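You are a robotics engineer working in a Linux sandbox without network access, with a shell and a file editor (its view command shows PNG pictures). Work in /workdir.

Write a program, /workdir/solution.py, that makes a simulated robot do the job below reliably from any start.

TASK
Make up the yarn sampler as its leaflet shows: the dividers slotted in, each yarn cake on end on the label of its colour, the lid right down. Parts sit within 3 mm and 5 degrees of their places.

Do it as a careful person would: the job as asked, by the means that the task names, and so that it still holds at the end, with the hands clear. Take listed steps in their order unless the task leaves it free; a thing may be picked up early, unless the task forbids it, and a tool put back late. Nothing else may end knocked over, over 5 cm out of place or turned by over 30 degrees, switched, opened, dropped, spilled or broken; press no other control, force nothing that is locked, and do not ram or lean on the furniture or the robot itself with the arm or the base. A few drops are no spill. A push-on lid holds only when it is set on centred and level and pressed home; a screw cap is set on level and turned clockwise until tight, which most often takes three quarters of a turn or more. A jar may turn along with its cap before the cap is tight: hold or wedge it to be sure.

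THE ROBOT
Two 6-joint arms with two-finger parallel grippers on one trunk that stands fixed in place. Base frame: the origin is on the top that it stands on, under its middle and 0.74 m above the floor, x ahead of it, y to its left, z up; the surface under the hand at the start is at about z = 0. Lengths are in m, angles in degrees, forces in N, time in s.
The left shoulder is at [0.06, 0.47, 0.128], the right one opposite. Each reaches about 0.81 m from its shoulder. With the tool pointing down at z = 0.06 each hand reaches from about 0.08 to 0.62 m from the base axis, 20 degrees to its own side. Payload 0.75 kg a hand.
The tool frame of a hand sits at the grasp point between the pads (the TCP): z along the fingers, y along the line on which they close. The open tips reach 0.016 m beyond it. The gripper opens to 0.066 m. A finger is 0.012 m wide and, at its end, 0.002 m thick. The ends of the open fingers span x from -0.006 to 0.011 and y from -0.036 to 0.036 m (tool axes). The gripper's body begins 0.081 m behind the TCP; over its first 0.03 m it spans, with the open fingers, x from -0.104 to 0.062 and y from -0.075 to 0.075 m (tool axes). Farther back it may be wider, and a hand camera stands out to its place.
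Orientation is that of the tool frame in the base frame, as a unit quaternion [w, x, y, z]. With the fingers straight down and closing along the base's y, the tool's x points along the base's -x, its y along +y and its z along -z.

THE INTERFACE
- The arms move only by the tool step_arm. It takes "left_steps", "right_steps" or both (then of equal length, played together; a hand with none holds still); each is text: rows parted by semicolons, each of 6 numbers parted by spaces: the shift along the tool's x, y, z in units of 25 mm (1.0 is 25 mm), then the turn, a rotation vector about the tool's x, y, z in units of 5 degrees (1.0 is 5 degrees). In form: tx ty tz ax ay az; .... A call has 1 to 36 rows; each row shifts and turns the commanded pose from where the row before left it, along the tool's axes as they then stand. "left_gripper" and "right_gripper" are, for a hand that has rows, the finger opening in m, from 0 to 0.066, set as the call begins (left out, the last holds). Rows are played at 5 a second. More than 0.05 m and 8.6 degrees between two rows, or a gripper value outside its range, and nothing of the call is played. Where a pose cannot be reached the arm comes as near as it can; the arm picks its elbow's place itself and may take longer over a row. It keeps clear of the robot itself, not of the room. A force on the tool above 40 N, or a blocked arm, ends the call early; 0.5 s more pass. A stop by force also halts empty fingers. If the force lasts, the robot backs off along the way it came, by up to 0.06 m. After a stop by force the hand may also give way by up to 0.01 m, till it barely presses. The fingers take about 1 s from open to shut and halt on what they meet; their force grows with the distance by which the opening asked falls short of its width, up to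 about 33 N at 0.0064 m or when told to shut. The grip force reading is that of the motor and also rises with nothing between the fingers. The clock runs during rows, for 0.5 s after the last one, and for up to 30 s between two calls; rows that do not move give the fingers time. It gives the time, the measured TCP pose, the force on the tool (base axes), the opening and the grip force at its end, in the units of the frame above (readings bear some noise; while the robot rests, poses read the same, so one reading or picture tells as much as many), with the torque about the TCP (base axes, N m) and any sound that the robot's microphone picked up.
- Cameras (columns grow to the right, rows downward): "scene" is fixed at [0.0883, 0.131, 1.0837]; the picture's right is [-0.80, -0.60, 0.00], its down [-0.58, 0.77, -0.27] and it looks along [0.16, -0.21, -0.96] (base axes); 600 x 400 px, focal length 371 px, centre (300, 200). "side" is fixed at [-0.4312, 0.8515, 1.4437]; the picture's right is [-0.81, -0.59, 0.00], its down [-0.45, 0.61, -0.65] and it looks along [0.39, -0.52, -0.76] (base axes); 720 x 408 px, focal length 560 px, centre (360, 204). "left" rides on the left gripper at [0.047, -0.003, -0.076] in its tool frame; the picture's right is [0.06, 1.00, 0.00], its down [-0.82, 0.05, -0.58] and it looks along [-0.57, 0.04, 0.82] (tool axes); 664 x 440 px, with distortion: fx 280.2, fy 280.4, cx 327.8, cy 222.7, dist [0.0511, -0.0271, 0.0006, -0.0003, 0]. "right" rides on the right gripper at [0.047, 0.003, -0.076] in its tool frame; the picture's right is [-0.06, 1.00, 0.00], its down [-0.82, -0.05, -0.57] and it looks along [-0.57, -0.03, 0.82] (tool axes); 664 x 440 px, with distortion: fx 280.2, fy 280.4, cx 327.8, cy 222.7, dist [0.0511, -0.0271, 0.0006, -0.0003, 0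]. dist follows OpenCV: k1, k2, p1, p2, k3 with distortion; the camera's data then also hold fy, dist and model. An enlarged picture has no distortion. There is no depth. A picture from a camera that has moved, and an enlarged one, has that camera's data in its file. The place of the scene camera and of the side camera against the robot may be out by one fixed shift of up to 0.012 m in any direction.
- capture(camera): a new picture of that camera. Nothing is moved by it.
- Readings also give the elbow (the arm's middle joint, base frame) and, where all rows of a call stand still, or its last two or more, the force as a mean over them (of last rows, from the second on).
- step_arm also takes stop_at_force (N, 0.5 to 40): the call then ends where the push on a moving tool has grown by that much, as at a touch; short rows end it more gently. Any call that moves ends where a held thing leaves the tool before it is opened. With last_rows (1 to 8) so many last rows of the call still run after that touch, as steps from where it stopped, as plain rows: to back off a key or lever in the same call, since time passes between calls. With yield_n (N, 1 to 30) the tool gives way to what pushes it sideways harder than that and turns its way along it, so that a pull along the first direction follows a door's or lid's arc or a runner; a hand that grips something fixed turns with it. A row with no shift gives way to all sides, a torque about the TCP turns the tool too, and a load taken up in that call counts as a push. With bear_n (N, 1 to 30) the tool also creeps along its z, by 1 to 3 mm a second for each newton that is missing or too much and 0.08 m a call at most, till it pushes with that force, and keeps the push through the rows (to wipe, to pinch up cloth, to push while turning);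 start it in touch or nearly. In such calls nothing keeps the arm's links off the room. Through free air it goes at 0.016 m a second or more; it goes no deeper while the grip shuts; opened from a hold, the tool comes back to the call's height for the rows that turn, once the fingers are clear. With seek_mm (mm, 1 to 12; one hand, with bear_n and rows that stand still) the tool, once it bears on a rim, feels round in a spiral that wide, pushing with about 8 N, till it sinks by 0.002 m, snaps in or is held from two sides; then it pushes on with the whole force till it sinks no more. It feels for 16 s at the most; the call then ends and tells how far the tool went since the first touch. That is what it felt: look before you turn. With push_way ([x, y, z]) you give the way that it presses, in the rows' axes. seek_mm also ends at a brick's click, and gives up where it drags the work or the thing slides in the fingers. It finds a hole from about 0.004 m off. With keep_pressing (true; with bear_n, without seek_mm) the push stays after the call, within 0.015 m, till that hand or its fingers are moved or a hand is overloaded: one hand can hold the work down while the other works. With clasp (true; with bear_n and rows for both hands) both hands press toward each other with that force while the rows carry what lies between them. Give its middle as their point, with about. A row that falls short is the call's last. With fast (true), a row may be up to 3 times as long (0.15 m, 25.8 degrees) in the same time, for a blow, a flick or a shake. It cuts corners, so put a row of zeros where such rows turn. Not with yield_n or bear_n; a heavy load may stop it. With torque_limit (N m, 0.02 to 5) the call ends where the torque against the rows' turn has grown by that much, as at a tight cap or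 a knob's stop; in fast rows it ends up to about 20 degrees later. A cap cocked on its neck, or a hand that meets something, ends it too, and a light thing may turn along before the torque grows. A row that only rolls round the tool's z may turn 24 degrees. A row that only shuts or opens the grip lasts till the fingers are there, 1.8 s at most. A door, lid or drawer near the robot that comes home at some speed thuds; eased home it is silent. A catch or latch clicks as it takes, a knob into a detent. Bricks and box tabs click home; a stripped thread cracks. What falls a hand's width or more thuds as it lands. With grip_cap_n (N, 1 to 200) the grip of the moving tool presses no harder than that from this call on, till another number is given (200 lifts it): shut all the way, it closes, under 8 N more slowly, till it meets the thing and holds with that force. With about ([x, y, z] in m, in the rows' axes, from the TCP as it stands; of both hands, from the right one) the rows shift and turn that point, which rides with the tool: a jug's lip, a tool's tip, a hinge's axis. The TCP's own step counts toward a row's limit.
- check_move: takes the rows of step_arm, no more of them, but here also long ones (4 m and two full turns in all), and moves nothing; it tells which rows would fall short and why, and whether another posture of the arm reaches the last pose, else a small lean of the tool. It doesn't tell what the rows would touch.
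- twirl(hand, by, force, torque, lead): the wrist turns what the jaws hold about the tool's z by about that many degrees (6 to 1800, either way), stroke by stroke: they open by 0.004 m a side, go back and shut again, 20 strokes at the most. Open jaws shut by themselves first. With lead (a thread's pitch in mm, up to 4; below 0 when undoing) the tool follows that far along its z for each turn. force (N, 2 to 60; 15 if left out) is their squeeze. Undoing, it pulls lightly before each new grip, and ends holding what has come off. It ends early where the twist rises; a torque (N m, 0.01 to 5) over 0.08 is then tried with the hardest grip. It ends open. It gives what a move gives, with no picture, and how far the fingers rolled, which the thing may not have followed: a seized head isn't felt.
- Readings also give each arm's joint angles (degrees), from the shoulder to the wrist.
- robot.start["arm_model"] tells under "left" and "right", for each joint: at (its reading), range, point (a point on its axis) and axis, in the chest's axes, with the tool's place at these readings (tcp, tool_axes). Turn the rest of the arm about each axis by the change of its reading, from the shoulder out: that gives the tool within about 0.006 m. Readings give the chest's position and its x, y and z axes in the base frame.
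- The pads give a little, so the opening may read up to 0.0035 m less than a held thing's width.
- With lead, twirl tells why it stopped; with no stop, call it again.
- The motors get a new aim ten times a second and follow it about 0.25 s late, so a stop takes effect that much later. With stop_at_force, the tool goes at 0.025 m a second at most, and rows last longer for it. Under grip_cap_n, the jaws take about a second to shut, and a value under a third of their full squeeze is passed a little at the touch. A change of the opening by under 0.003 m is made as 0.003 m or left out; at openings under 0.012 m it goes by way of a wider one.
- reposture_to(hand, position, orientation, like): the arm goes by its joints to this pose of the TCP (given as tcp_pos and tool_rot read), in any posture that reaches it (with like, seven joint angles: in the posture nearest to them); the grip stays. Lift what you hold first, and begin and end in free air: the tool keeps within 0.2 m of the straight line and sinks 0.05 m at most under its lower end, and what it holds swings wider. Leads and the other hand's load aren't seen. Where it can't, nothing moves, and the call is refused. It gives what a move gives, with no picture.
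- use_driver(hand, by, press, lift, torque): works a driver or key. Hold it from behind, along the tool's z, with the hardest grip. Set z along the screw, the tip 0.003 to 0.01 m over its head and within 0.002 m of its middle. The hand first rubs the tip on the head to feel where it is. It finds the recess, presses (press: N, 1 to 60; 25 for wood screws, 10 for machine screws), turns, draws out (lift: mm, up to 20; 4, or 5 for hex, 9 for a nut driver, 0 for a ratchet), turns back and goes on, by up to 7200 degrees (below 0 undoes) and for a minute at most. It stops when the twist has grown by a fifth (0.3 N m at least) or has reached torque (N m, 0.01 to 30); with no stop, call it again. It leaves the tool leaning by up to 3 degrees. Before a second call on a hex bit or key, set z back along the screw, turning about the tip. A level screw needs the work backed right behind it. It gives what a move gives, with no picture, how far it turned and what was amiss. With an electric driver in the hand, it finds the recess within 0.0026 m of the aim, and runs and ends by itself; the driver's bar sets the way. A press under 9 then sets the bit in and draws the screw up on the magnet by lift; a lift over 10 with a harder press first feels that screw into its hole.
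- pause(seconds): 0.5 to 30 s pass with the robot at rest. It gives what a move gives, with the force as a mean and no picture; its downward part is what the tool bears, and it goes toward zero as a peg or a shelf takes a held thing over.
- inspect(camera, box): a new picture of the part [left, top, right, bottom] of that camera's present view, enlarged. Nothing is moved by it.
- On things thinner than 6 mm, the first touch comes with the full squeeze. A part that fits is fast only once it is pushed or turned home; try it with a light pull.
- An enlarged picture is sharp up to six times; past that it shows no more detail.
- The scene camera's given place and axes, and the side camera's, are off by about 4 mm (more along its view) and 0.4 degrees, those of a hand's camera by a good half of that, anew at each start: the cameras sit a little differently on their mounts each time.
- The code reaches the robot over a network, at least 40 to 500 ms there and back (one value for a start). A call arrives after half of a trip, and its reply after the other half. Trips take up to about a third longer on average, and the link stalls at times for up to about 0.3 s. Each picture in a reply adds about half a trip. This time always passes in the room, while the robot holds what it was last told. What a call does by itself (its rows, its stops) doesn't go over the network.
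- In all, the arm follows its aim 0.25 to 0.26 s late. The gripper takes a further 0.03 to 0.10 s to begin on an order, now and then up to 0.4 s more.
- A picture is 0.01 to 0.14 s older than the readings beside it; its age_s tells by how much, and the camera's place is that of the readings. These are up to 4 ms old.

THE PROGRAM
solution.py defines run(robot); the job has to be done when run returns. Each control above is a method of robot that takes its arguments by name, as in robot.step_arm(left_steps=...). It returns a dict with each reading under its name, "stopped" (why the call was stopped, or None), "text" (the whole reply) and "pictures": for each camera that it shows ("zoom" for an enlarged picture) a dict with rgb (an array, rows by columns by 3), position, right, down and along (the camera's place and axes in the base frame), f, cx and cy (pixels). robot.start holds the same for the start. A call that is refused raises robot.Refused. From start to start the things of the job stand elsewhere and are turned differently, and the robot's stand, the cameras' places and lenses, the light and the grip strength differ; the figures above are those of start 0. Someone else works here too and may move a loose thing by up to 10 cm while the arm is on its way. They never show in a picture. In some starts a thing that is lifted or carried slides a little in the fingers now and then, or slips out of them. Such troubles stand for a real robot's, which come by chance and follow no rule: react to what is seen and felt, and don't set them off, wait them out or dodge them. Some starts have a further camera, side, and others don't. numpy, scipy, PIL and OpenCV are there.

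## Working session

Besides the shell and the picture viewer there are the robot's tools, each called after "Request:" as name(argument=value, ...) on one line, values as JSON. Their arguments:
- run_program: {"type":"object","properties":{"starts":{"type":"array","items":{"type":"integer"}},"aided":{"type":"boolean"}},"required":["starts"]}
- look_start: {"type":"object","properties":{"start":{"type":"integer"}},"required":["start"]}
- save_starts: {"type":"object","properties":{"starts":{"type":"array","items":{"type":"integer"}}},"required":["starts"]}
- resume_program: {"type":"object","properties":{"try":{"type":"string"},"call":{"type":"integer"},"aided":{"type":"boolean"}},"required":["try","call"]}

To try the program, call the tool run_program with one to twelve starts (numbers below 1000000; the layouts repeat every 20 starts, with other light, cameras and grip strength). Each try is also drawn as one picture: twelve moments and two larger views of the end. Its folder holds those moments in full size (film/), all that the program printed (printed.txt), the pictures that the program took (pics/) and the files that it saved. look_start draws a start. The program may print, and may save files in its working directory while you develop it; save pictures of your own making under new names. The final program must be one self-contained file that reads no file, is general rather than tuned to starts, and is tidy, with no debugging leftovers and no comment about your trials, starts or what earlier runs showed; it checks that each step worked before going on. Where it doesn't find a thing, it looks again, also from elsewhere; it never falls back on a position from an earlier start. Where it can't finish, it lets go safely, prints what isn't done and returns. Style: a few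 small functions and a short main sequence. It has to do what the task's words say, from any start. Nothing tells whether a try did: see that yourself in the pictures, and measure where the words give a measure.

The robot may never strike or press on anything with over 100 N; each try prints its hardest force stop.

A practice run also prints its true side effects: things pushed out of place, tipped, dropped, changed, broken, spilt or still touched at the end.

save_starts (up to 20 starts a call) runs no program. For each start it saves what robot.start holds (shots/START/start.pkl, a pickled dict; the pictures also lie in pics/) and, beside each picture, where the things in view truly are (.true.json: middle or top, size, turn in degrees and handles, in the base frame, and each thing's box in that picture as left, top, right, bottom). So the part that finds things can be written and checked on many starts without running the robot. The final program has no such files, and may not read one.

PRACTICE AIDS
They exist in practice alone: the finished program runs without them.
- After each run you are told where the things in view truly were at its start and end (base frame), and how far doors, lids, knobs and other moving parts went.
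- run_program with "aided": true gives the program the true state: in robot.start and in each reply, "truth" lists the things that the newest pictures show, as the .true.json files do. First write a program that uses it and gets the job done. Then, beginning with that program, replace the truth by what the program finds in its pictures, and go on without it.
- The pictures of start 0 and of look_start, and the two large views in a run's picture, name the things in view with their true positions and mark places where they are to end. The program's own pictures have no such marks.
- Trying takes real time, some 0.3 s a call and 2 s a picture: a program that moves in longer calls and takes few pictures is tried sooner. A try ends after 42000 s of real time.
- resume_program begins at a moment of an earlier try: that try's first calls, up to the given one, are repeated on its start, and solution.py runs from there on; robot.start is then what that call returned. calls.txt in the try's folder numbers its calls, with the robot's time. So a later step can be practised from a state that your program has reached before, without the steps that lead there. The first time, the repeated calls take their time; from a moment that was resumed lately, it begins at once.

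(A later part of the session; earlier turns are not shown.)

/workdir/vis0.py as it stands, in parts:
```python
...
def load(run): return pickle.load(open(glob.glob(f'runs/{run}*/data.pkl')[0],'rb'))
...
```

View /workdir/v/a.png

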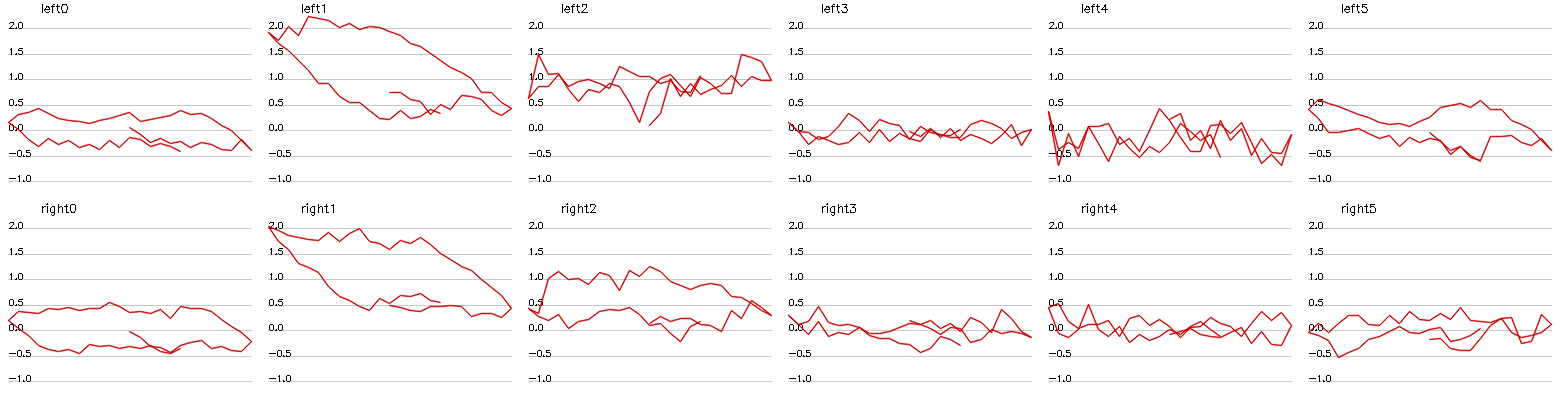

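```bash
cd /workdir && ls -la . src runs && cat src/a_base.py src/b_view.py
```

```text
.:
total 148
drwxr-xr-x  8 agent agent  4096 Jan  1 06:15 .
drwxr-xr-x 22 root  root   4096 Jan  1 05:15 ..
-rw-r--r--  1 agent agent  1626 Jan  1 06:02 ba.pkl
-rw-r--r--  1 agent agent  2908 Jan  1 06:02 ba.py
-rw-r--r--  1 agent agent  1846 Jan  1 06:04 k1.py
-rw-r--r--  1 agent agent   662 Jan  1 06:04 k2.py
-rw-r--r--  1 agent agent  2095 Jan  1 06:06 k3.py
-rw-r--r--  1 agent agent   995 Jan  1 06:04 kin0.py
-rw-r--r--  1 agent agent 28767 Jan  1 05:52 layouts.txt
-rw-r--r--  1 agent agent  2353 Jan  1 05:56 lib0.py
-rw-r--r--  1 agent agent   407 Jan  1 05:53 mont.py
-rw-r--r--  1 agent agent  2096 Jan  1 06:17 off.py
drwxr-xr-x  2 agent agent  4096 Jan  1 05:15 pics
drwxr-xr-x  9 agent agent  4096 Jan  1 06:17 runs
drwxr-xr-x 22 agent agent  4096 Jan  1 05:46 shots
-rw-r--r--  1 agent agent   838 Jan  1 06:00 shots.py
-rw-r--r--  1 agent agent 24884 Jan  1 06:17 solution.py
drwxr-xr-x  2 agent agent  4096 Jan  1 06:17 src
drwxr-xr-x  3 agent agent  4096 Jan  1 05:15 start0
-rw-r--r--  1 agent agent  1679 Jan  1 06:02 sweep.py
-rw-r--r--  1 agent agent   400 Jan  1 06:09 t1.py
-rw-r--r--  1 agent agent   502 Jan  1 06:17 t2.py
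drwxr-xr-x  2 agent agent  4096 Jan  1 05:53 v
-rw-r--r--  1 agent agent  2215 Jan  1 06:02 vis0.py

runs:
total 36
drwxr-xr-x 9 agent agent 4096 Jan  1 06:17 .
drwxr-xr-x 8 agent agent 4096 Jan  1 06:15 ..
drwxr-xr-x 4 agent agent 4096 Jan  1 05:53 002_start19
drwxr-xr-x 4 agent agent 4096 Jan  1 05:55 003_start19
drwxr-xr-x 4 agent agent 4096 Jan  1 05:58 004_start19
drwxr-xr-x 4 agent agent 4096 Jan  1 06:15 005_start19
drwxr-xr-x 4 agent agent 4096 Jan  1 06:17 006_start19
drwxr-xr-x 4 agent agent 4096 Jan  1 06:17 006_start4
drwxr-xr-x 4 agent agent 4096 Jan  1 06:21 007_start19

src:
total 48
drwxr-xr-x 2 agent agent  4096 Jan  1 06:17 .
drwxr-xr-x 8 agent agent  4096 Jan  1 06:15 ..
-rw-r--r-- 1 agent agent  2682 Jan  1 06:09 a_base.py
-rw-r--r-- 1 agent agent 10303 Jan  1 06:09 b_view.py
-rw-r--r-- 1 agent agent  8988 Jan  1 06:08 c_arm.py
-rw-r--r-- 1 agent agent  1575 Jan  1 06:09 dev.py
-rw-r--r-- 1 agent agent  3450 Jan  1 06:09 x1.py
-rw-r--r-- 1 agent agent  1336 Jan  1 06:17 x2.py
"""Makes up the yarn sampler: pale dividers, dark dividers, nine cakes, lid.

All places are kept in the box's frame: the origin lies on the board under the box's middle, x points
to the row that the leaflet fills first. Poses are 4 x 4 matrices, lengths metres.
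"""
import itertools

import cv2
import numpy as np
from scipy.spatial.transform import Rotation

# The kit's measures.
BOARD = 0.011
FLOOR = 0.006
LEDGE = 0.023
LIP = 0.0344
INSIDE = np.array([0.088, 0.094])
LIP_OUTSIDE = np.array([0.0902, 0.0962])
OUTSIDE = np.array([0.0965, 0.1025])
PITCH = np.array([0.060, 0.064])
LABEL_RADIUS = 0.0209
DIVIDER_LENGTH = {"pale": 0.187, "dark": 0.175}
DIVIDER_HEIGHT = 0.032
DIVIDER_THICKNESS = 0.004
CAKE_RADIUS = 0.025
CAKE_HEIGHT = 0.044

# Each yarn's cell, in the leaflet's order, and its tint as (log red/green, log blue/green).
YARNS = {
    "red": ((1, 1), (1.26, 0.13)), "orange": ((1, 0), (0.62, -0.70)), "yellow": ((1, -1), (0.21, -1.17)),
    "green": ((0, 1), (-0.43, -0.55)), "teal": ((0, 0), (-1.06, 0.08)), "blue": ((0, -1), (-0.44, 0.57)),
    "purple": ((-1, 1), (0.43, 0.75)), "pink": ((-1, 0), (0.47, 0.18)), "cream": ((-1, -1), (0.04, -0.10)),
}

inv = np.linalg.inv
norm = np.linalg.norm


class Setback(Exception):
    """A step did not work out as it should."""


# ---------------------------------------------------------------- poses

def pose(position=(0, 0, 0), rotation=np.eye(3)):
    result = np.eye(4)
    result[:3, :3], result[:3, 3] = rotation, position
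    return result


def shift(x=0.0, y=0.0, z=0.0):
    return pose((x, y, z))


def turn(axis, degrees):
    return pose(rotation=Rotation.from_euler(axis, degrees, degrees=True).as_matrix())


def from_step(step):
    """The pose of a shift and a rotation vector."""
    return pose(step[:3], cv2.Rodrigues(np.array(step[3:6], float))[0])


def to_step(frame):
    return np.r_[frame[:3, 3], Rotation.from_matrix(frame[:3, :3]).as_rotvec()]


def from_axes(position, axes):
    u, _, v = np.linalg.svd(np.transpose(axes))
    return pose(position, u @ v)


def carry(frame, points):
    return np.asarray(points) @ frame[:3, :3].T + frame[:3, 3]


def heading(vector):
    return np.degrees(np.arctan2(vector[1], vector[0]))


def wrap(degrees, period=360.0):
    return (degrees + period / 2) % period - period / 2


def pointing_down(position, yaw, lean=0.0):
    """A tool pose: the camera faces along yaw and the fingertips lean that way."""
    return shift(*position) @ turn("z", yaw) @ turn("y", 180 - lean)


def spread(metres, degrees):
    """The covariance of a pose step."""
    return np.diag(np.r_[np.broadcast_to(metres, 3), np.radians(np.broadcast_to(degrees, 3))] ** 2)


# ---------------------------------------------------------------- pictures

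class View:
    """A picture with its camera. `given` is the camera's reported pose, `pose` its pose in the box's frame."""

    def __init__(self, picture):
        self.rgb = np.ascontiguousarray(picture["rgb"])
        self.image = cv2.GaussianBlur(self.rgb.astype(np.float32), (0, 0), 0.7)
        self.given = from_axes(picture["position"], [picture["right"], picture["down"], picture["along"]])
        self.pose = self.given
        self.focal = np.array([picture["f"], picture.get("fy", picture["f"])])
        self.centre = np.array([picture["cx"], picture["cy"]]) - 0.5
        self.lens = np.array(picture.get("dist", np.zeros(5)), float)
        self.size = np.array(self.rgb.shape[1::-1])

    def project(self, points):
        local = (np.asarray(points) - self.pose[:3, 3]) @ self.pose[:3, :3]
        x, y = np.moveaxis(local[..., :2] / np.maximum(local[..., 2:], 1e-3), -1, 0)
        k1, k2, p1, p2 = self.lens[:4]
        r2 = np.minimum(x * x + y * y, 2.4)
        gain = 1 + k1 * r2 + k2 * r2 * r2
        bent = [x * gain + 2 * p1 * x * y + p2 * (r2 + 2 * x * x), y * gain + p1 * (r2 + 2 * y * y) + 2 * p2 * x * y]
        return np.stack(bent, -1) * self.focal + self.centre

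    def shows(self, pixels, margin=3):
        return np.all((pixels >= margin) & (pixels < self.size - margin), -1)

    def tint(self):
        """Log colour ratios for each pixel, with the camera's colour cast taken out."""
        logs = np.log(self.image + 4)
        ratios = logs[..., [0, 2]] - logs[..., [1]]
        grey = (norm(ratios, axis=2) < 0.22) & (self.image.min(2) > 45) & (self.image.max(2) < 245)
        return ratios - (np.median(ratios[grey], 0) - (-0.05, 0.02) if grey.sum() > 3000 else 0)


def sample(image, pixels):
    """The image's values at an array of pixel positions; 0 outside of it."""
    flat = np.clip(pixels, -9, 9999).astype(np.float32).reshape(-1, 2)
    padded = np.resize(flat, (len(flat) // 1024 + 1, 1024, 2))
    values = cv2.remap(image, padded[..., 0], padded[..., 1], cv2.INTER_LINEAR)
    return values.reshape(-1, *image.shape[2:])[:len(flat)].reshape(*pixels.shape[:-1], *image.shape[2:])


# ---------------------------------------------------------------- shapes and their fit to pictures

def line(start, end, spacing=0.004):
    """Samples of a straight edge: rows of a point and the edge's direction."""
    start, along = np.array(start, float), np.subtract(end, start)
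    count = max(2, int(norm(along) / spacing))
    return np.array([[*(start + along * (i + 0.5) / count), *(along / norm(along))] for i in range(count)])


def circle(middle, radius, count=32):
    angles = np.linspace(0, 2 * np.pi, count, endpoint=False)
    outward = np.c_[np.cos(angles), np.sin(angles), 0 * angles]
    return np.c_[middle + radius * outward, np.cross((0, 0, 1), outward)]


def corners(half, z):
    return [(sx * half[0], sy * half[1], z) for sx, sy in ((1, 1), (-1, 1), (-1, -1), (1, -1))]


def rectangle(half, z):
    points = corners(half, z)
    return np.vstack([line(a, b) for a, b in zip(points, points[1:] + points[:1])])


def uprights(half, low, high):
    return np.vstack([line(a, b, 0.002) for a, b in zip(corners(half, low), corners(half, high))])


def block(low, high):
    """A solid that hides what lies behind it, as its middle's pose and its half sizes."""
    return shift(*np.add(low, high) / 2), np.abs(np.subtract(high, low)) / 2


def walls(inner, outer, low, high):
    along_x = [block((-outer[0], s * inner[1], low), (outer[0], s * outer[1], high)) for s in (1, -1)]
    along_y = [block((s * inner[0], -outer[1], low), (s * outer[0], outer[1], high)) for s in (1, -1)]
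    return along_x + along_y


class Shape:
    """Edges that show in pictures and the solids that may hide them."""

    def __init__(self, edges=(), solids=()):
        self.edges, self.solids = np.vstack([np.zeros((0, 6)), *edges]), list(solids)

    def __add__(self, other):
        return Shape([self.edges, other.edges], self.solids + other.solids)

    def at(self, frame):
        edges = np.c_[carry(frame, self.edges[:, :3]), self.edges[:, 3:] @ frame[:3, :3].T]
        return Shape([edges], [(frame @ middle, half) for middle, half in self.solids])


def hidden(points, eye, solids):
    """Which of the points have a solid between them and the eye."""
    result = np.zeros(len(points), bool)
    for middle, half in solids:
        starts, end = carry(inv(middle), points), carry(inv(middle), eye)
        rays = np.where(np.abs(end - starts) < 1e-9, 1e-9, end - starts)
        faces = np.array([(sign * (half - 0.0002) - starts) / rays for sign in (1, -1)])
        enter, leave = faces.min(0).max(1), faces.max(0).min(1)
        result |= (enter < leave) & (leave > 0) & (enter < 1)
    return result


def seen_edges(view, shape, frame, others):
    """The shape's points that the view may show, with their pixels and the edges' normals there."""
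    placed = shape.at(frame)
    points, along = placed.edges[:, :3], placed.edges[:, 3:]
    pixels = view.project(points)
    tangents = view.project(points + 1e-4 * along) - pixels
    normals = tangents[:, ::-1] * (1, -1) / (norm(tangents, axis=1, keepdims=True) + 1e-12)
    keep = view.shows(pixels) & ~hidden(points, view.pose[:3, 3], placed.solids + list(others))
    return shape.edges[keep, :3], pixels[keep], normals[keep]


def edge_profiles(view, pixels, normals, reach):
    """How sharply the colour changes across each edge sample, every half pixel out to reach."""
    offsets = np.arange(-np.ceil(reach) - 1, np.ceil(reach) + 1.1, 0.5)
    across = pixels[:, None] + offsets[:, None] * normals[:, None]
    tangents = (normals[:, ::-1] * (1, -1))[:, None]
    colours = sum(sample(view.image, across + k * tangents) for k in (-1, 0, 1)) / 3
    change = norm(colours[:, 2:] - colours[:, :-2], axis=2)
    clear = (colours.max(2) > 22) & view.shows(across, 1)
    clear = cv2.erode(clear.astype(np.uint8), np.ones((1, 7), np.uint8))[:, 1:-1] if len(clear) else clear[:, 1:-1]
    return offsets[1:-1], change * clear


def nearest_edges(view, pixels, normals, reach):
    """For each edge sample, how far off the likeliest edge lies in pixels, and whether there is one."""
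    offsets, change = edge_profiles(view, pixels, normals, reach)
    before, here, after = change[:, :-2], change[:, 1:-1], change[:, 2:]
    peaks = (here >= before) & (here > after) & (here > 4) & (before > 0) & (after > 0)
    merit = peaks * here / (here + 15) * np.exp(-(offsets[1:-1] / reach) ** 2)
    best = np.arange(len(pixels)), merit.argmax(1)
    fraction = (before - after)[best] / np.minimum((before - 2 * here + after)[best], -1e-6)
    return offsets[1:-1][best[1]] + 0.25 * fraction, peaks[best]


def edge_slopes(view, points, frame, normals):
    """How many pixels each edge sample moves across its edge for each part of a pose step."""
    moved = np.array([view.project(carry(frame @ from_step(step), points)) for step in 1e-5 * np.eye(6)])
    return ((moved - view.project(carry(frame, points))) * normals).sum(2).T / 1e-5


def fit(views, shape, expected, doubt, others=(), start=None, reaches=(4, 3, 2, 2, 1.5)):
    """Lays a shape on its edges in the views. Returns its pose, that pose's covariance and the share of
    its edges that were found."""
    frame = expected if start is None else start
    for reach in reaches:
        weight = inv(doubt)
        pull = weight @ to_step(inv(frame) @ expected)
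        found = total = 0
        for view in views:
            points, pixels, normals = seen_edges(view, shape, frame, others)
            off, valid = nearest_edges(view, pixels, normals, reach)
            slopes = edge_slopes(view, points, frame, normals)
            trust = valid / (1 + (off / (0.35 * reach)) ** 2) ** 2 / 2
            weight = weight + slopes.T @ (slopes * trust[:, None])
            pull = pull + slopes.T @ (off * trust)
            found += np.sum(valid & (np.abs(off) < 0.8))
            total += np.sum(valid | (sample(view.image, pixels).max(1) > 35))
        frame = frame @ from_step(np.linalg.solve(weight, pull))
    return frame, inv(weight), found / max(total, 30)


def tint_match(tint, wanted, tolerance=1.0):
    """From 0 to 1: how well each tint agrees with the wanted one."""
    width = tolerance * (0.07 + 0.2 * norm(wanted))
    return np.exp(-0.5 * np.sum((tint - wanted) ** 2, -1) / width ** 2).astype(np.float32)


def level_grid(middle, half, z, cell):
    xs, ys = (np.arange(m - h, m + h, cell) for m, h in zip(middle, half))
    return np.stack(np.meshgrid(xs, ys, [z], indexing="ij"), -1)[:, :, 0]


def disc_mean(values, radius):
    """The mean of a map over a disc round each of its cells."""
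    reach = np.arange(-int(radius), int(radius) + 1)
    disc = (np.hypot(*np.meshgrid(reach, reach)) <= radius).astype(np.float32)
    return cv2.filter2D(values, -1, disc / disc.sum(), borderType=cv2.BORDER_CONSTANT)


def cell_of(yarn):
    return np.r_[PITCH * YARNS[yarn][0], FLOOR]


def box_shape():
    labels = [circle(cell_of(yarn), LABEL_RADIUS) for yarn in YARNS]
    rims = [rectangle(INSIDE, LIP), rectangle(LIP_OUTSIDE, LIP), rectangle(OUTSIDE, LEDGE)]
    return Shape(labels + rims, walls(INSIDE, LIP_OUTSIDE, 0, LIP) + walls(INSIDE, OUTSIDE, 0, LEDGE))


def find_labels(view, middle, half, z, yaws):
    """Searches a level area for the nine labels. Returns the box's pose and how well it matches."""
    cell = 0.002
    grid = level_grid(middle, half, z + FLOOR, cell)
    tint = sample(view.tint(), view.project(grid))
    matches = {yarn: tint_match(tint, 0.72 * np.array(YARNS[yarn][1]), 1.2) for yarn in YARNS if yarn != "cream"}
    discs = {yarn: np.log(0.02 + disc_mean(match, LABEL_RADIUS / cell)) for yarn, match in matches.items()}
    best = (-np.inf, None)
    for yaw in yaws:
        steps = {yarn: np.round(carry(turn("z", yaw), cell_of(yarn))[:2] / cell).astype(int) for yarn in discs}
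        score = sum(np.roll(discs[yarn], -steps[yarn], (0, 1)) for yarn in discs) / len(discs)
        peak = np.unravel_index(score.argmax(), score.shape)
        if score[peak] > best[0]:
            best = (score[peak], shift(*grid[peak][:2], z) @ turn("z", yaw))
    return best[1], np.exp(best[0])
```

```bash
cd /workdir && cat src/c_arm.py src/dev.py src/x1.py src/x2.py off.py
```

```text
# ---------------------------------------------------------------- arms

class Arm:
    """One arm. It learns from its camera where the tool truly is, and steers each joint through the
    play that friction leaves between command and reading."""

    JOINTS = [0, 1, 3, 4, 5, 6]

    def __init__(self, robot, side):
        self.robot, self.side = robot, side
        start = robot.start
        model = start["arm_model"][side]
        chest = from_axes(start["chest position"], start["chest axes"])
        self.home = np.radians(model["at"])[self.JOINTS]
        self.limits = np.radians(model["range"])[self.JOINTS]
        self.pivots = carry(chest, np.array(model["point"])[self.JOINTS])
        axes = np.array(model["axis"])[self.JOINTS] @ chest[:3, :3].T
        self.axes = axes / norm(axes, axis=1, keepdims=True)
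        self.home_tool = chest @ from_axes(model["tcp"], model["tool_axes"])
        self.base = np.eye(4)
        self.offsets = np.zeros(6)
        self.doubt = np.zeros((18, 18))
        self.doubt[:6, :6] = np.diag(np.radians([2, 2, 2, 3, 3, 3]) ** 2)
        self.doubt[6:12, 6:12] = spread(0.0025, 0.3)
        self.doubt[12:, 12:] = spread((0.012, 0.012, 0.002), (0.05, 0.05, 0.6))
        self.joints = self.looked_from = self.home
        self.take(start)
        self.aim = self.joints
        self.play = np.radians([0.8, 1.4, 1.0, 0.5, 0.4, 0.7])
        self.low = -self.play / 2
        self.mount = inv(self.reading) @ View(start["pictures"][side]).given

    def take(self, reply):
        self.reply = reply
        w, x, y, z = reply[self.side + "_tool_rot"]
        self.reading = pose(reply[self.side + "_tcp_pos"], Rotation.from_quat([x, y, z, w]).as_matrix())
        self.joints = self.solve(self.reading, np.radians(reply[self.side + "_joint angles"])[self.JOINTS])
        self.width = reply[self.side + "_gripper_width"]

    def chain(self, joints):
        """The tool's pose in the robot's frame, and each joint's screw axis there."""
        frame, screws = np.eye(4), []
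        for pivot, axis, angle in zip(self.pivots, self.axes, joints - self.home):
            screws.append((carry(frame, pivot), frame[:3, :3] @ axis))
            rotation = cv2.Rodrigues(axis * angle)[0]
            frame = frame @ pose(pivot - rotation @ pivot, rotation)
        pivots, axes = np.transpose(screws, (1, 0, 2))
        return frame @ self.home_tool, np.c_[np.cross(pivots, axes), axes].T

    def solve(self, target, joints):
        for _ in range(40):
            tool, screws = self.chain(joints)
            step = np.linalg.solve(screws.T @ screws + 1e-6 * np.eye(6), screws.T @ to_step(target @ inv(tool)))
            joints = joints + step / max(1.0, np.abs(step).max() / 0.2)
            if np.abs(step).max() < 1e-5:
                break
        return joints

    def tool_at(self, joints):
        return self.base @ self.chain(joints + self.offsets)[0]

    @property
    def tool(self):
        """The tool's true pose in the box's frame."""
        return self.tool_at(self.joints)

    def joints_for(self, tool):
        target = inv(self.base) @ tool
        seeds = [np.r_[waist, 0.3, 1.4, 0, 1.4, roll] for waist in (0, 0.9) for roll in (-2, 0, 2)]
        seed = min(seeds, key=lambda joints: norm(to_step(inv(self.chain(joints)[0]) @ target)))
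        joints = self.solve(target, seed) - self.offsets
        return np.r_[joints[:5], wrap(joints[5], 2 * np.pi)]

    def reaches(self, tool, elbow=32):
        joints = self.joints_for(tool)
        inside = np.all((joints > self.limits[:, 0] + 0.1) & (joints < self.limits[:, 1] - 0.1))
        return inside and joints[2] > np.radians(elbow) and norm(to_step(inv(self.tool_at(joints)) @ tool)) < 1e-3

    def outward(self, point):
        """The heading from the shoulder to a point."""
        return heading(np.asarray(point)[:2] - carry(self.base, self.pivots[0])[:2])

    def send(self, aims, **options):
        frames = [self.chain(aim)[0] for aim in [self.aim, *aims]]
        steps = [to_step(inv(a) @ b) / np.repeat([0.025, np.radians(5)], 3) for a, b in zip(frames, frames[1:])]
        options[self.side + "_steps"] = ";".join(" ".join("%.6f" % value for value in step) for step in steps)
        self.take(self.robot.step_arm(**options))
        self.aim = aims[-1]
        if self.reply["stopped"]:
            self.aim = self.joints - self.low - self.play / 2
            raise Setback("the %s arm was stopped: %s" % (self.side, self.reply["stopped"]))

    def follow(self, path, free=True):
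        """Leads the joints along a path, each command ahead of its joint by that joint's play."""
        aims, aim, previous = [], self.aim, self.joints
        for joints in path:
            moving = np.abs(joints - previous) > np.radians(0.015)
            lag = np.where(joints > previous, self.low, self.low + self.play)
            if not aims:
                aims.append(np.where(moving, aim + 0.7 * (previous - lag - aim), aim))
            aim = np.where(moving, joints - lag, aim)
            previous = np.where(moving, joints, previous)
            aims.append(aim)
        before, first = self.joints, np.array([self.joints, *path])[-3:][0]
        for k in range(0, len(aims), 36):
            self.send(aims[k:k + 36])
        if free:
            self.learn_play(np.where(np.sign(self.joints - before) == np.sign(path[-1] - first), self.joints - before, 0))

    def learn_play(self, moved):
        """A joint that has just moved rests at an end of its play."""
        lag = self.joints - self.aim
        low = np.clip(self.low, lag - self.play, lag)
        self.low = np.where(moved > np.radians(0.12), lag, np.where(moved < -np.radians(0.12), lag - self.play, low))

    def line_to(self, tool, pace):
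        """Joint angles along a straight line to the pose, eased in and out."""
        start, goal, here = self.joints, self.joints_for(tool), self.tool
        step = to_step(inv(here) @ tool)
        count = int(np.ceil(1.5 * max(norm(step[:3]) / pace, np.abs(goal - start).max() / 0.11, 0.5)))
        path, joints = [], start + self.offsets
        for part in np.arange(1, count + 1) / count:
            part = part * part * (3 - 2 * part)
            position = here[:3, 3] + part * (tool[:3, 3] - here[:3, 3])
            rotation = self.tool_at(start + part * (goal - start))[:3, :3]
            joints = self.solve(inv(self.base) @ pose(position, rotation), joints)
            path.append(joints - self.offsets)
        return path

    def move(self, tool, pace=0.028, free=True):
        self.follow(self.line_to(tool, pace), free)

    def settle(self, tool, tolerance=0.0005, tries=8):
        """Moves to the pose and corrects until the readings agree with it."""
        self.move(tool, 0.01)
        goal = self.joints_for(tool)
        for _ in range(tries):
            miss = to_step(inv(tool) @ self.tool)
            if norm(miss[:3]) < tolerance and norm(miss[3:]) < 8 * tolerance:
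                break
            short = goal - self.joints
            self.follow([self.joints + np.where(np.abs(short) > np.radians(0.03), 0.8 * short, 0)])

    def grip(self, width, **options):
        self.send([self.aim] * 3, **{self.side + "_gripper": width}, **options)

    def picture(self, box=None):
        """A new view from the hand's camera, placed by what the arm has learned so far."""
        reply = self.robot.inspect(camera=self.side, box=box) if box else self.robot.capture(camera=self.side)
        view = View(reply["pictures"]["zoom" if box else self.side])
        view.pose = self.tool @ self.mount
        return view

    def locate(self, view, shape, others=(), start=None, reaches=(4, 3, 2, 2, 1.5)):
        """Fits the box in a view of this hand and corrects the arm's model by it. Returns the share of
        edges found."""
        travel = np.abs(self.joints - self.looked_from)
        self.looked_from = self.joints
        self.doubt[:6, :6] += np.diag((np.radians(0.05) + 0.004 * travel) ** 2)
        slopes = np.hstack([adjoint(self.base) @ self.chain(self.joints + self.offsets)[1], adjoint(view.pose), np.eye(6)])
        before = slopes @ self.doubt @ slopes.T
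        frame, after, share = fit([view], shape, np.eye(4), before, others, start, reaches)
        if share > 0.3:
            gain = self.doubt @ slopes.T @ inv(before)
            change = gain @ to_step(inv(frame))
            self.doubt -= gain @ (before - after) @ gain.T
            self.offsets = self.offsets + change[:6]
            self.mount = self.mount @ from_step(change[6:12])
            self.base = from_step(change[12:]) @ self.base
            view.pose = inv(frame) @ view.pose
        return share


def adjoint(frame):
    """Turns a small step in a frame's own axes into the same step about the origin."""
    rotation, result = frame[:3, :3], np.zeros((6, 6))
    result[:3, :3] = result[3:, 3:] = rotation
    result[:3, 3:] = np.cross(frame[:3, 3], rotation.T).T
    return result


# ---- development harness
import pickle, time, zlib
np.set_printoptions(suppress=True, precision=2, linewidth=200)
def fmt(T): return np.r_[T[:3,3]*1e3, np.degrees(to_step(T)[3:])]
NOTES=[]
def note(tag, **data):
    for k,v in data.items():
        if isinstance(v,View): data[k]=pack(v)
        if isinstance(v,list) and v and isinstance(v[0],View): data[k]=[pack(x) for x in v]
    NOTES.append(dict(tag=tag, call=SPY.calls if SPY else 0, truth=SPY.truth if SPY else None, **data))
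def pack(v):
    d={k:x for k,x in v.__dict__.items() if k in ('given','pose','focal','centre','lens','size')}; d['png']=cv2.imencode('.png',v.rgb)[1]; d['_view']=1
    return d
SPY=None
class Spy:
    def __init__(s, robot):
        global SPY
        s._r=robot; s.start=robot.start; s.Refused=robot.Refused; s.calls=0; s.truth=robot.start.get('truth'); s.log=[]; SPY=s
    def __getattr__(s, name):
        def call(**kw):
            r=getattr(s._r,name)(**kw); s.calls+=1
            if r.get('truth'): s.truth=r['truth']
            s.log.append((name,kw,{k:v for k,v in r.items() if k not in('pictures','text','truth')}))
            if r.get('stopped'): print('   !! stopped', s.calls, r['stopped'])
            if 'sound' in r.get('text',''): print('   !! sound', s.calls, [l for l in r['text'].split('\n') if 'sound' in l])
            return r
        return call
def dev_run(body, robot):
    spy=Spy(robot)
    try: body(spy)
    finally:
        pickle.dump(dict(notes=NOTES, log=spy.log, start={k:v for k,v in robot.start.items() if k!='pictures'}), open('notes.pkl','wb'))
def body(robot):
    arms={s:Arm(robot,s) for s in ('left','right')}
    v=View(robot.start['pictures']['scene'])
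    B,sc=find_labels(v,(0.35,0),(0.3,0.5),BOARD,np.arange(0,360,3))
    B,cov,sh=fit([v],box_shape(),B,spread((0.01,0.01,0.0005),(.02,.02,3)),reaches=(3,2,2,1.5,1.5))
    print('box',fmt(B),sc,sh)
    for a in arms.values():
        a.base=inv(B); a.park=a.tool
        r=robot.reposture_to(hand=a.side,position=a.reply[a.side+'_tcp_pos'],orientation=a.reply[a.side+'_tool_rot'],like=a.reply[a.side+'_joint angles'])
        a.take(r); print('reposture',r['time_s'],np.degrees(a.joints-a.aim))
    for a in (arms['left'],arms['right']):
        out=a.outward((0,0)); back=carry(turn('z',out),(-1,0,0))
        for k,(d,z,yaw,lean) in enumerate([(0.08,0.17,0,0),(0.05,0.11,80,0),(0.05,0.11,-80,0),(0.05,0.10,0,20),(0.05,0.08,0,-10)]):
            T=pointing_down(back*d+(0,0,z),out+yaw,lean); print('reach',a.reaches(T))
            a.move(T); a.send([a.aim]); v=a.picture(); p0=v.pose
            start=None
            if k==0:
                start,sc=find_labels(v,(0,0),(0.16,0.16),0,np.arange(-10,10.1,1)); print(fmt(start),sc)
                sh=a.locate(v,box_shape(),start=start,reaches=(8,6,6,4,4,3,2,1.5,1.5))
            else: sh=a.locate(v,box_shape(),reaches=(8,6,6,4,4,3,2,1.5,1.5))
            print(a.side,k,'share %.2f'%sh,'innov',fmt(inv(p0)@v.pose),'miss',fmt(inv(T)@a.tool),'\n   off',np.degrees(a.offsets),'mount',a.mount[:3,3]*1e3,np.sqrt(np.diag(a.doubt))[6:9]*1e3,'lag',np.degrees(a.joints-a.aim))
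            note('cal',view=v)
        rng=np.random.default_rng(0); T0=pointing_down(back*0.03+(0,0,0.08),out,5)
        for k in range(8):
            T=shift(*rng.normal(0,0.002 if k%2 else 0.008,3))@T0; T0=T; n=robot.calls
            q=a.joints; a.move(T,0.01); m0=fmt(inv(T)@a.tool); dq=np.degrees(a.joints_for(T)-q); e=np.degrees(a.joints-a.joints_for(T))
            a.settle(T); m1=fmt(inv(T)@a.tool); n=robot.calls-n
            v=a.picture(); p0=v.pose; sh=a.locate(v,box_shape())
            print('settle',n,'dq',dq,'e',e,'first',m0[:3],'then',m1,'innov',fmt(inv(p0)@v.pose)[:3])
        if a.side=='left': a.move(a.park)
    R,L=arms['right'],arms['left']
    W=inv(shift(0.335,-0.044,0.011))
    d=carry(W,(0.198,-0.156,0.027))
    R.move(pointing_down(d+(0,0,0.07),90)); R.grip(0.03); note('pick',view=R.picture())
    R.settle(pointing_down(d+(0,0,0.04),90)); note('pick',view=R.picture())
    R.settle(pointing_down(d+(0,0,0.014),90)); note('pick',view=R.picture())
    R.grip(0.0); print('width',R.width,R.reply['right_gripper_force']); note('pick',view=R.picture())
    R.move(pointing_down(d+(0,0,0.07),90),0.01); note('pick',view=R.picture())
    R.move(pointing_down((0.03,0,0.085),90)); R.settle(pointing_down((0.03,0,0.075),90))
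    v=R.picture(); print(R.locate(v,box_shape())); note('own',view=v,tool=R.tool)
    note('own',view=R.picture([166,0,498,220]),tool=R.tool); note('own',view=R.picture([166,150,498,370]),tool=R.tool)
    T=pointing_down((0,0,0),-35,40); T=shift(*(np.array((-0.19,0.15,0.17))-(T@L.mount)[:3,3]))@T; print(L.reaches(T))
    L.move(T); L.send([L.aim]); v=L.picture(); p0=v.pose; print(L.locate(v,box_shape(),reaches=(8,6,4,3,2,1.5)),fmt(inv(p0)@v.pose)); note('obs',view=v,tool=R.tool)
    note('obs',view=L.picture([150,0,514,241]),tool=R.tool)
    note('scene',view=View(robot.capture(camera='scene')['pictures']['scene']))
def run(robot): dev_run(body,robot)
def body(robot):
    arms={s:Arm(robot,s) for s in ('left','right')}
    for a in arms.values():
        a.base=inv(shift(0.335,-0.044,0.011)); a.park=a.tool
    for a in (arms['left'],arms['right']):
        out=a.outward((0,0))
        a.move(pointing_down((0,0,0.12),out,12))
        r=robot.reposture_to(hand=a.side,position=a.reply[a.side+'_tcp_pos'],orientation=a.reply[a.side+'_tool_rot'],like=a.reply[a.side+'_joint angles'])
        a.aim=a.joints; a.take(r)
        c0=a.aim; rec=[]
        def go(path,tag):
            a.send([c0+np.radians(x) for x in path]); rec.append((tag,np.degrees(a.aim-c0),np.degrees(a.joints-c0)))
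        go([0,0],'r')
        for x in np.r_[np.arange(0,1.8,0.15),np.arange(1.8,-1.8,-0.15),np.arange(-1.8,0.8,0.15)]: go([x,x],'ramp')
        # larger steps, then time to creep
        for x in (3,0,-3,0):
            go([(x+np.degrees(a.aim-c0)[0])/2,x],'step'); go([x],'w'); go([x]*3,'w'); go([x]*10,'w')
        for x0,x1 in ((0,3),(3,0),(0,-3),(-3,0),(0,2),(2,0)):
            go(list(np.linspace(x0,x1,11)[1:])+[x1],'slow'); go([x1]*3,'w')
        # dither
        for x in (0.5,0,-0.5,0,0.2,0.4):
            go([x+s*1.0*(1-k/8) for k in range(8) for s in (1,-1)]+[x,x],'dither')
        note('id',side=a.side,rec=rec)
        a.aim=a.aim; a.move(a.park)
def run(robot): dev_run(body,robot)
# offline helpers
import glob,sys
exec(''.join(open(f).read() for f in sorted(glob.glob('src/[a-g]_*.py'))))
exec(open('src/dev.py').read())
def unpack(d):
    if isinstance(d,list): return [unpack(x) for x in d]
    if not (isinstance(d,dict) and d.get('_view')): return d
    v=View.__new__(View); v.__dict__.update(d); v.rgb=cv2.imdecode(d['png'],1); v.image=cv2.GaussianBlur(v.rgb.astype(np.float32),(0,0),0.7); return v
def loadrun(r):
    D=pickle.load(open(sorted(glob.glob(f'runs/{r}*/notes.pkl'))[-1],'rb'))
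    return D
def notes(r,*tags):
    return [{k:unpack(v) for k,v in n.items()} for n in loadrun(r)['notes'] if not tags or n['tag'] in tags]
def draw(v,shapes=(),sc=1,text='',gain=1):
    im=cv2.resize(np.clip(255*(v.rgb/255.)**(1/gain),0,255).astype(np.uint8),None,fx=sc,fy=sc,interpolation=cv2.INTER_CUBIC if sc>1 else cv2.INTER_AREA).copy()
    for k,(sh,fr,oth) in enumerate(shapes):
        _,px,_=seen_edges(v,sh,fr,oth)
        for p in (px+0.5)*sc-0.5: cv2.circle(im,(int(p[0]*16),int(p[1]*16)),14,[(0,255,0),(255,0,255),(0,255,255),(255,255,0)][k%4],-1,cv2.LINE_AA,4)
    cv2.putText(im,text,(4,16),0,0.5,(255,0,255),1); return im
def show(ims,n,out='v/a.png'):
    h=max(i.shape[0] for i in ims);w=max(i.shape[1] for i in ims)
    M=np.zeros((h*((len(ims)+n-1)//n),w*n,3),np.uint8)
    for k,i in enumerate(ims): M[(k//n)*h:(k//n)*h+i.shape[0],(k%n)*w:(k%n)*w+i.shape[1]]=i
    cv2.imwrite(out,M[...,::-1])
def plot(series,w=260,h=200,yr=None,text=''):
    im=np.full((h,w,3),255,np.uint8); X=np.concatenate([s[0] for s in series]);Y=np.concatenate([s[1] for s in series]); y0,y1=yr or (Y.min(),Y.max())
    f=lambda x,y:(int(8+(x-X.min())/(np.ptp(X)+1e-9)*(w-16)),int(h-8-(y-y0)/(y1-y0+1e-9)*(h-16)))
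    for y in np.arange(np.ceil(y0*2)/2,y1,0.5): cv2.line(im,f(X.min(),y),f(X.max(),y),(200,200,200)); cv2.putText(im,'%.1f'%y,f(X.min(),y),0,0.3,(0,0,0))
    for k,(x,y) in enumerate(series): cv2.polylines(im,[np.array([f(a,b) for a,b in zip(x,y)])],False,[(200,0,0),(0,0,200),(0,150,0)][k%3],1,cv2.LINE_AA)
    cv2.putText(im,text,(40,12),0,0.4,(0,0,0)); return im
```

```bash
cd /workdir && cat shots.py mont.py && ls runs/004_start19 runs/004_start19/pics | head -70 && cat shots/19/pics/000_scene.true.json | head -c 2500
```

```text
import sys,pickle,cv2,numpy as np
run=sys.argv[1]; n=int(sys.argv[2]); sc=float(sys.argv[3]); sel=sys.argv[4:]
import glob
D=pickle.load(open(glob.glob(f'runs/{run}*/data.pkl')[0],'rb'))['shots']
idx=[]
for s in sel:
    if s[0].isdigit():
        a=s.split('-'); idx+=list(range(int(a[0]),int(a[-1])+1))
    else: idx+=[i for i,d in enumerate(D) if s in d['tag']]
ims=[]
for i in idx:
    im=cv2.resize(D[i]['pic']['rgb'],None,fx=sc,fy=sc,interpolation=cv2.INTER_AREA if sc<1 else cv2.INTER_CUBIC).copy()
    cv2.putText(im,f"{i} {D[i]['tag']}",(4,16),0,0.5,(255,0,255),1); ims.append(im)
h=max(i.shape[0] for i in ims);w=max(i.shape[1] for i in ims)
M=np.zeros((h*((len(ims)+n-1)//n),w*n,3),np.uint8)
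for k,i in enumerate(ims): M[(k//n)*h:(k//n)*h+i.shape[0],(k%n)*w:(k%n)*w+i.shape[1]]=i
cv2.imwrite('v/a.png',M[...,::-1]); print(idx)
import sys
from PIL import Image
out=sys.argv[1]; n=int(sys.argv[2]); sc=float(sys.argv[3]); fs=sys.argv[4:]
ims=[Image.open(f).convert('RGB') for f in fs]
ims=[i.resize((int(i.width*sc),int(i.height*sc)),Image.LANCZOS) for i in ims]
w=max(i.width for i in ims);h=max(i.height for i in ims)
M=Image.new('RGB',(w*n,h*((len(ims)+n-1)//n)))
for k,i in enumerate(ims): M.paste(i,((k%n)*w,(k//n)*h))
M.save(out)
runs/004_start19:
calls.txt
data.pkl
film
film.png
pics
printed.txt
solution.py

runs/004_start19/pics:
000_left.json
000_left.png
000_right.json
000_right.png
000_scene.json
000_scene.png
000_side.json
000_side.png
002_right.json
002_right.png
005_right.json
005_right.png
007_right.json
007_right.png
010_right.json
010_right.png
012_right.json
012_right.png
015_right.json
015_right.png
017_right.json
017_right.png
020_right.json
020_right.png
022_right.json
022_right.png
024_right.json
024_right.png
027_right.json
027_right.png
028_zoom.json
028_zoom.png
029_zoom.json
029_zoom.png
031_right.json
031_right.png
032_zoom.json
032_zoom.png
033_zoom.json
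033_zoom.png
036_right.json
036_right.png
038_right.json
038_right.png
041_right.json
041_right.png
042_zoom.json
042_zoom.png
044_right.json
044_right.png
047_right.json
047_right.png
049_right.json
049_right.png
050_zoom.json
050_zoom.png
054_right.json
054_right.png
057_right.json
057_right.png
{"time_s": 0.0, "things": [{"name": "pale divider", "centre": [0.198, 0.068, 0.027], "size": [0.187, 0.004, 0.032], "yaw": -90.0, "tilt": 0, "foot_top_z": [0.011, 0.043], "box": [224, 228, 303, 233]}, {"name": "dark divider", "centre": [0.475, 0.068, 0.027], "size": [0.175, 0.004, 0.032], "yaw": -90.0, "tilt": 0, "foot_top_z": [0.011, 0.043], "box": [232, 122, 301, 129]}, {"name": "pale divider", "centre": [0.198, -0.156, 0.027], "size": [0.187, 0.004, 0.032], "yaw": -90.0, "tilt": 0, "foot_top_z": [0.011, 0.043], "box": [318, 229, 398, 234]}, {"name": "dark divider", "centre": [0.475, -0.156, 0.027], "size": [0.175, 0.004, 0.032], "yaw": -90.0, "tilt": 0, "foot_top_z": [0.011, 0.043], "box": [320, 122, 390, 129]}, {"name": "sample cake", "centre": [0.333, -0.383, 0.033], "size": [0.05, 0.05, 0.044], "yaw": -90.0, "tilt": 0, "foot_top_z": [0.011, 0.055], "box": [437, 167, 460, 189]}, {"name": "sample cake", "centre": [0.415, -0.219, 0.033], "size": [0.05, 0.05, 0.044], "yaw": -50.0, "tilt": 0, "foot_top_z": [0.011, 0.055], "box": [370, 136, 391, 157]}, {"name": "sample cake", "centre": [0.251, -0.301, 0.033], "size": [0.05, 0.05, 0.044], "yaw": -10.0, "tilt": 0, "foot_top_z": [0.011, 0.055], "box": [407, 198, 429, 221]}, {"name": "sample cake", "centre": [0.415, -0.383, 0.033], "size": [0.05, 0.05, 0.044], "yaw": 30.0, "tilt": 0, "foot_top_z": [0.011, 0.055], "box": [435, 136, 457, 158]}, {"name": "sample cake", "centre": [0.251, -0.219, 0.033], "size": [0.05, 0.05, 0.044], "yaw":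 70.0, "tilt": 0, "foot_top_z": [0.011, 0.055], "box": [373, 198, 395, 220]}, {"name": "sample cake", "centre": [0.333, -0.219, 0.033], "size": [0.05, 0.05, 0.044], "yaw": 110.0, "tilt": 0, "foot_top_z": [0.011, 0.055], "box": [371, 166, 393, 188]}, {"name": "sample cake", "centre": [0.415, -0.301, 0.033], "size": [0.05, 0.05, 0.044], "yaw": 150.0, "tilt": 0, "foot_top_z": [0.011, 0.055], "box": [403, 136, 424, 158]}, {"name": "sample cake", "centre": [0.251, -0.383, 0.033], "size": [0.05, 0.05, 0.044], "yaw": -170.0, "tilt": 0, "foot_top_z": [0.011, 0.055], "box": [440, 199, 464, 221]}, {"name": "sample cake", "centre": [0.333, -0.301, 0.033], "size": [0.05, 0.05, 0.044], "yaw": -130.0, "tilt": 0, "foot_top_z": [0.011, 0.055], "box": [405, 167, 426, 188]}, {"name": "sampler lid", "centre": [0.335, 0.221, 0.041], "size": [0.205, 0.193, 0.059], "yaw": -90.0, "tilt": 0, "foot_top_z": [0.011, 0.07], "box": [156, 137, 247, 216]}, {"name": "yellow baby jumper", "centre": [0.622, 0.741,
```

View /workdir/start0/pics/000_scene.png

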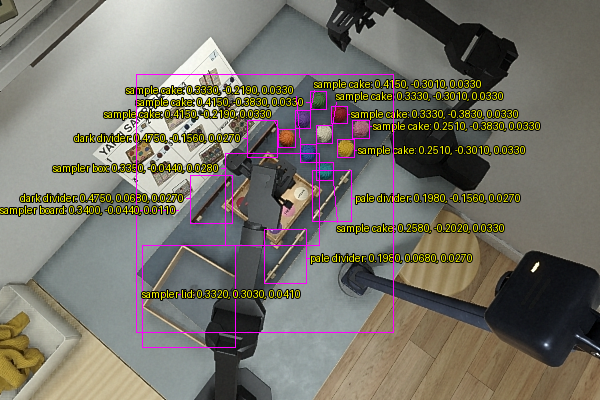

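```bash
cd /workdir && python -c "
import pickle,glob
D=pickle.load(open('runs/004_start19/data.pkl','rb'))['shots']
print([(i,d['tag']) for i,d in enumerate(D)])
" && python shots.py 004 2 1 26 31 32 33
```

```text
[(0, 'fingers'), (1, 'fingers'), (2, 'fingers'), (3, 'fingers'), (4, 'fingers'), (5, 'fingers'), (6, 'cakes'), (7, 'box'), (8, 'box'), (9, 'box'), (10, 'box'), (11, 'rib'), (12, 'rib'), (13, 'box'), (14, 'rib'), (15, 'notch'), (16, 'box'), (17, 'box'), (18, 'box'), (19, 'rib'), (20, 'box'), (21, 'box'), (22, 'box'), (23, 'notch'), (24, 'box'), (25, 'box'), (26, 'cake'), (27, 'box'), (28, 'fingers'), (29, 'fingers'), (30, 'fingers'), (31, 'lid'), (32, 'lid'), (33, 'knob'), (34, 'box'), (35, 'box'), (36, 'box'), (37, 'box')]
[26, 31, 32, 33]
```

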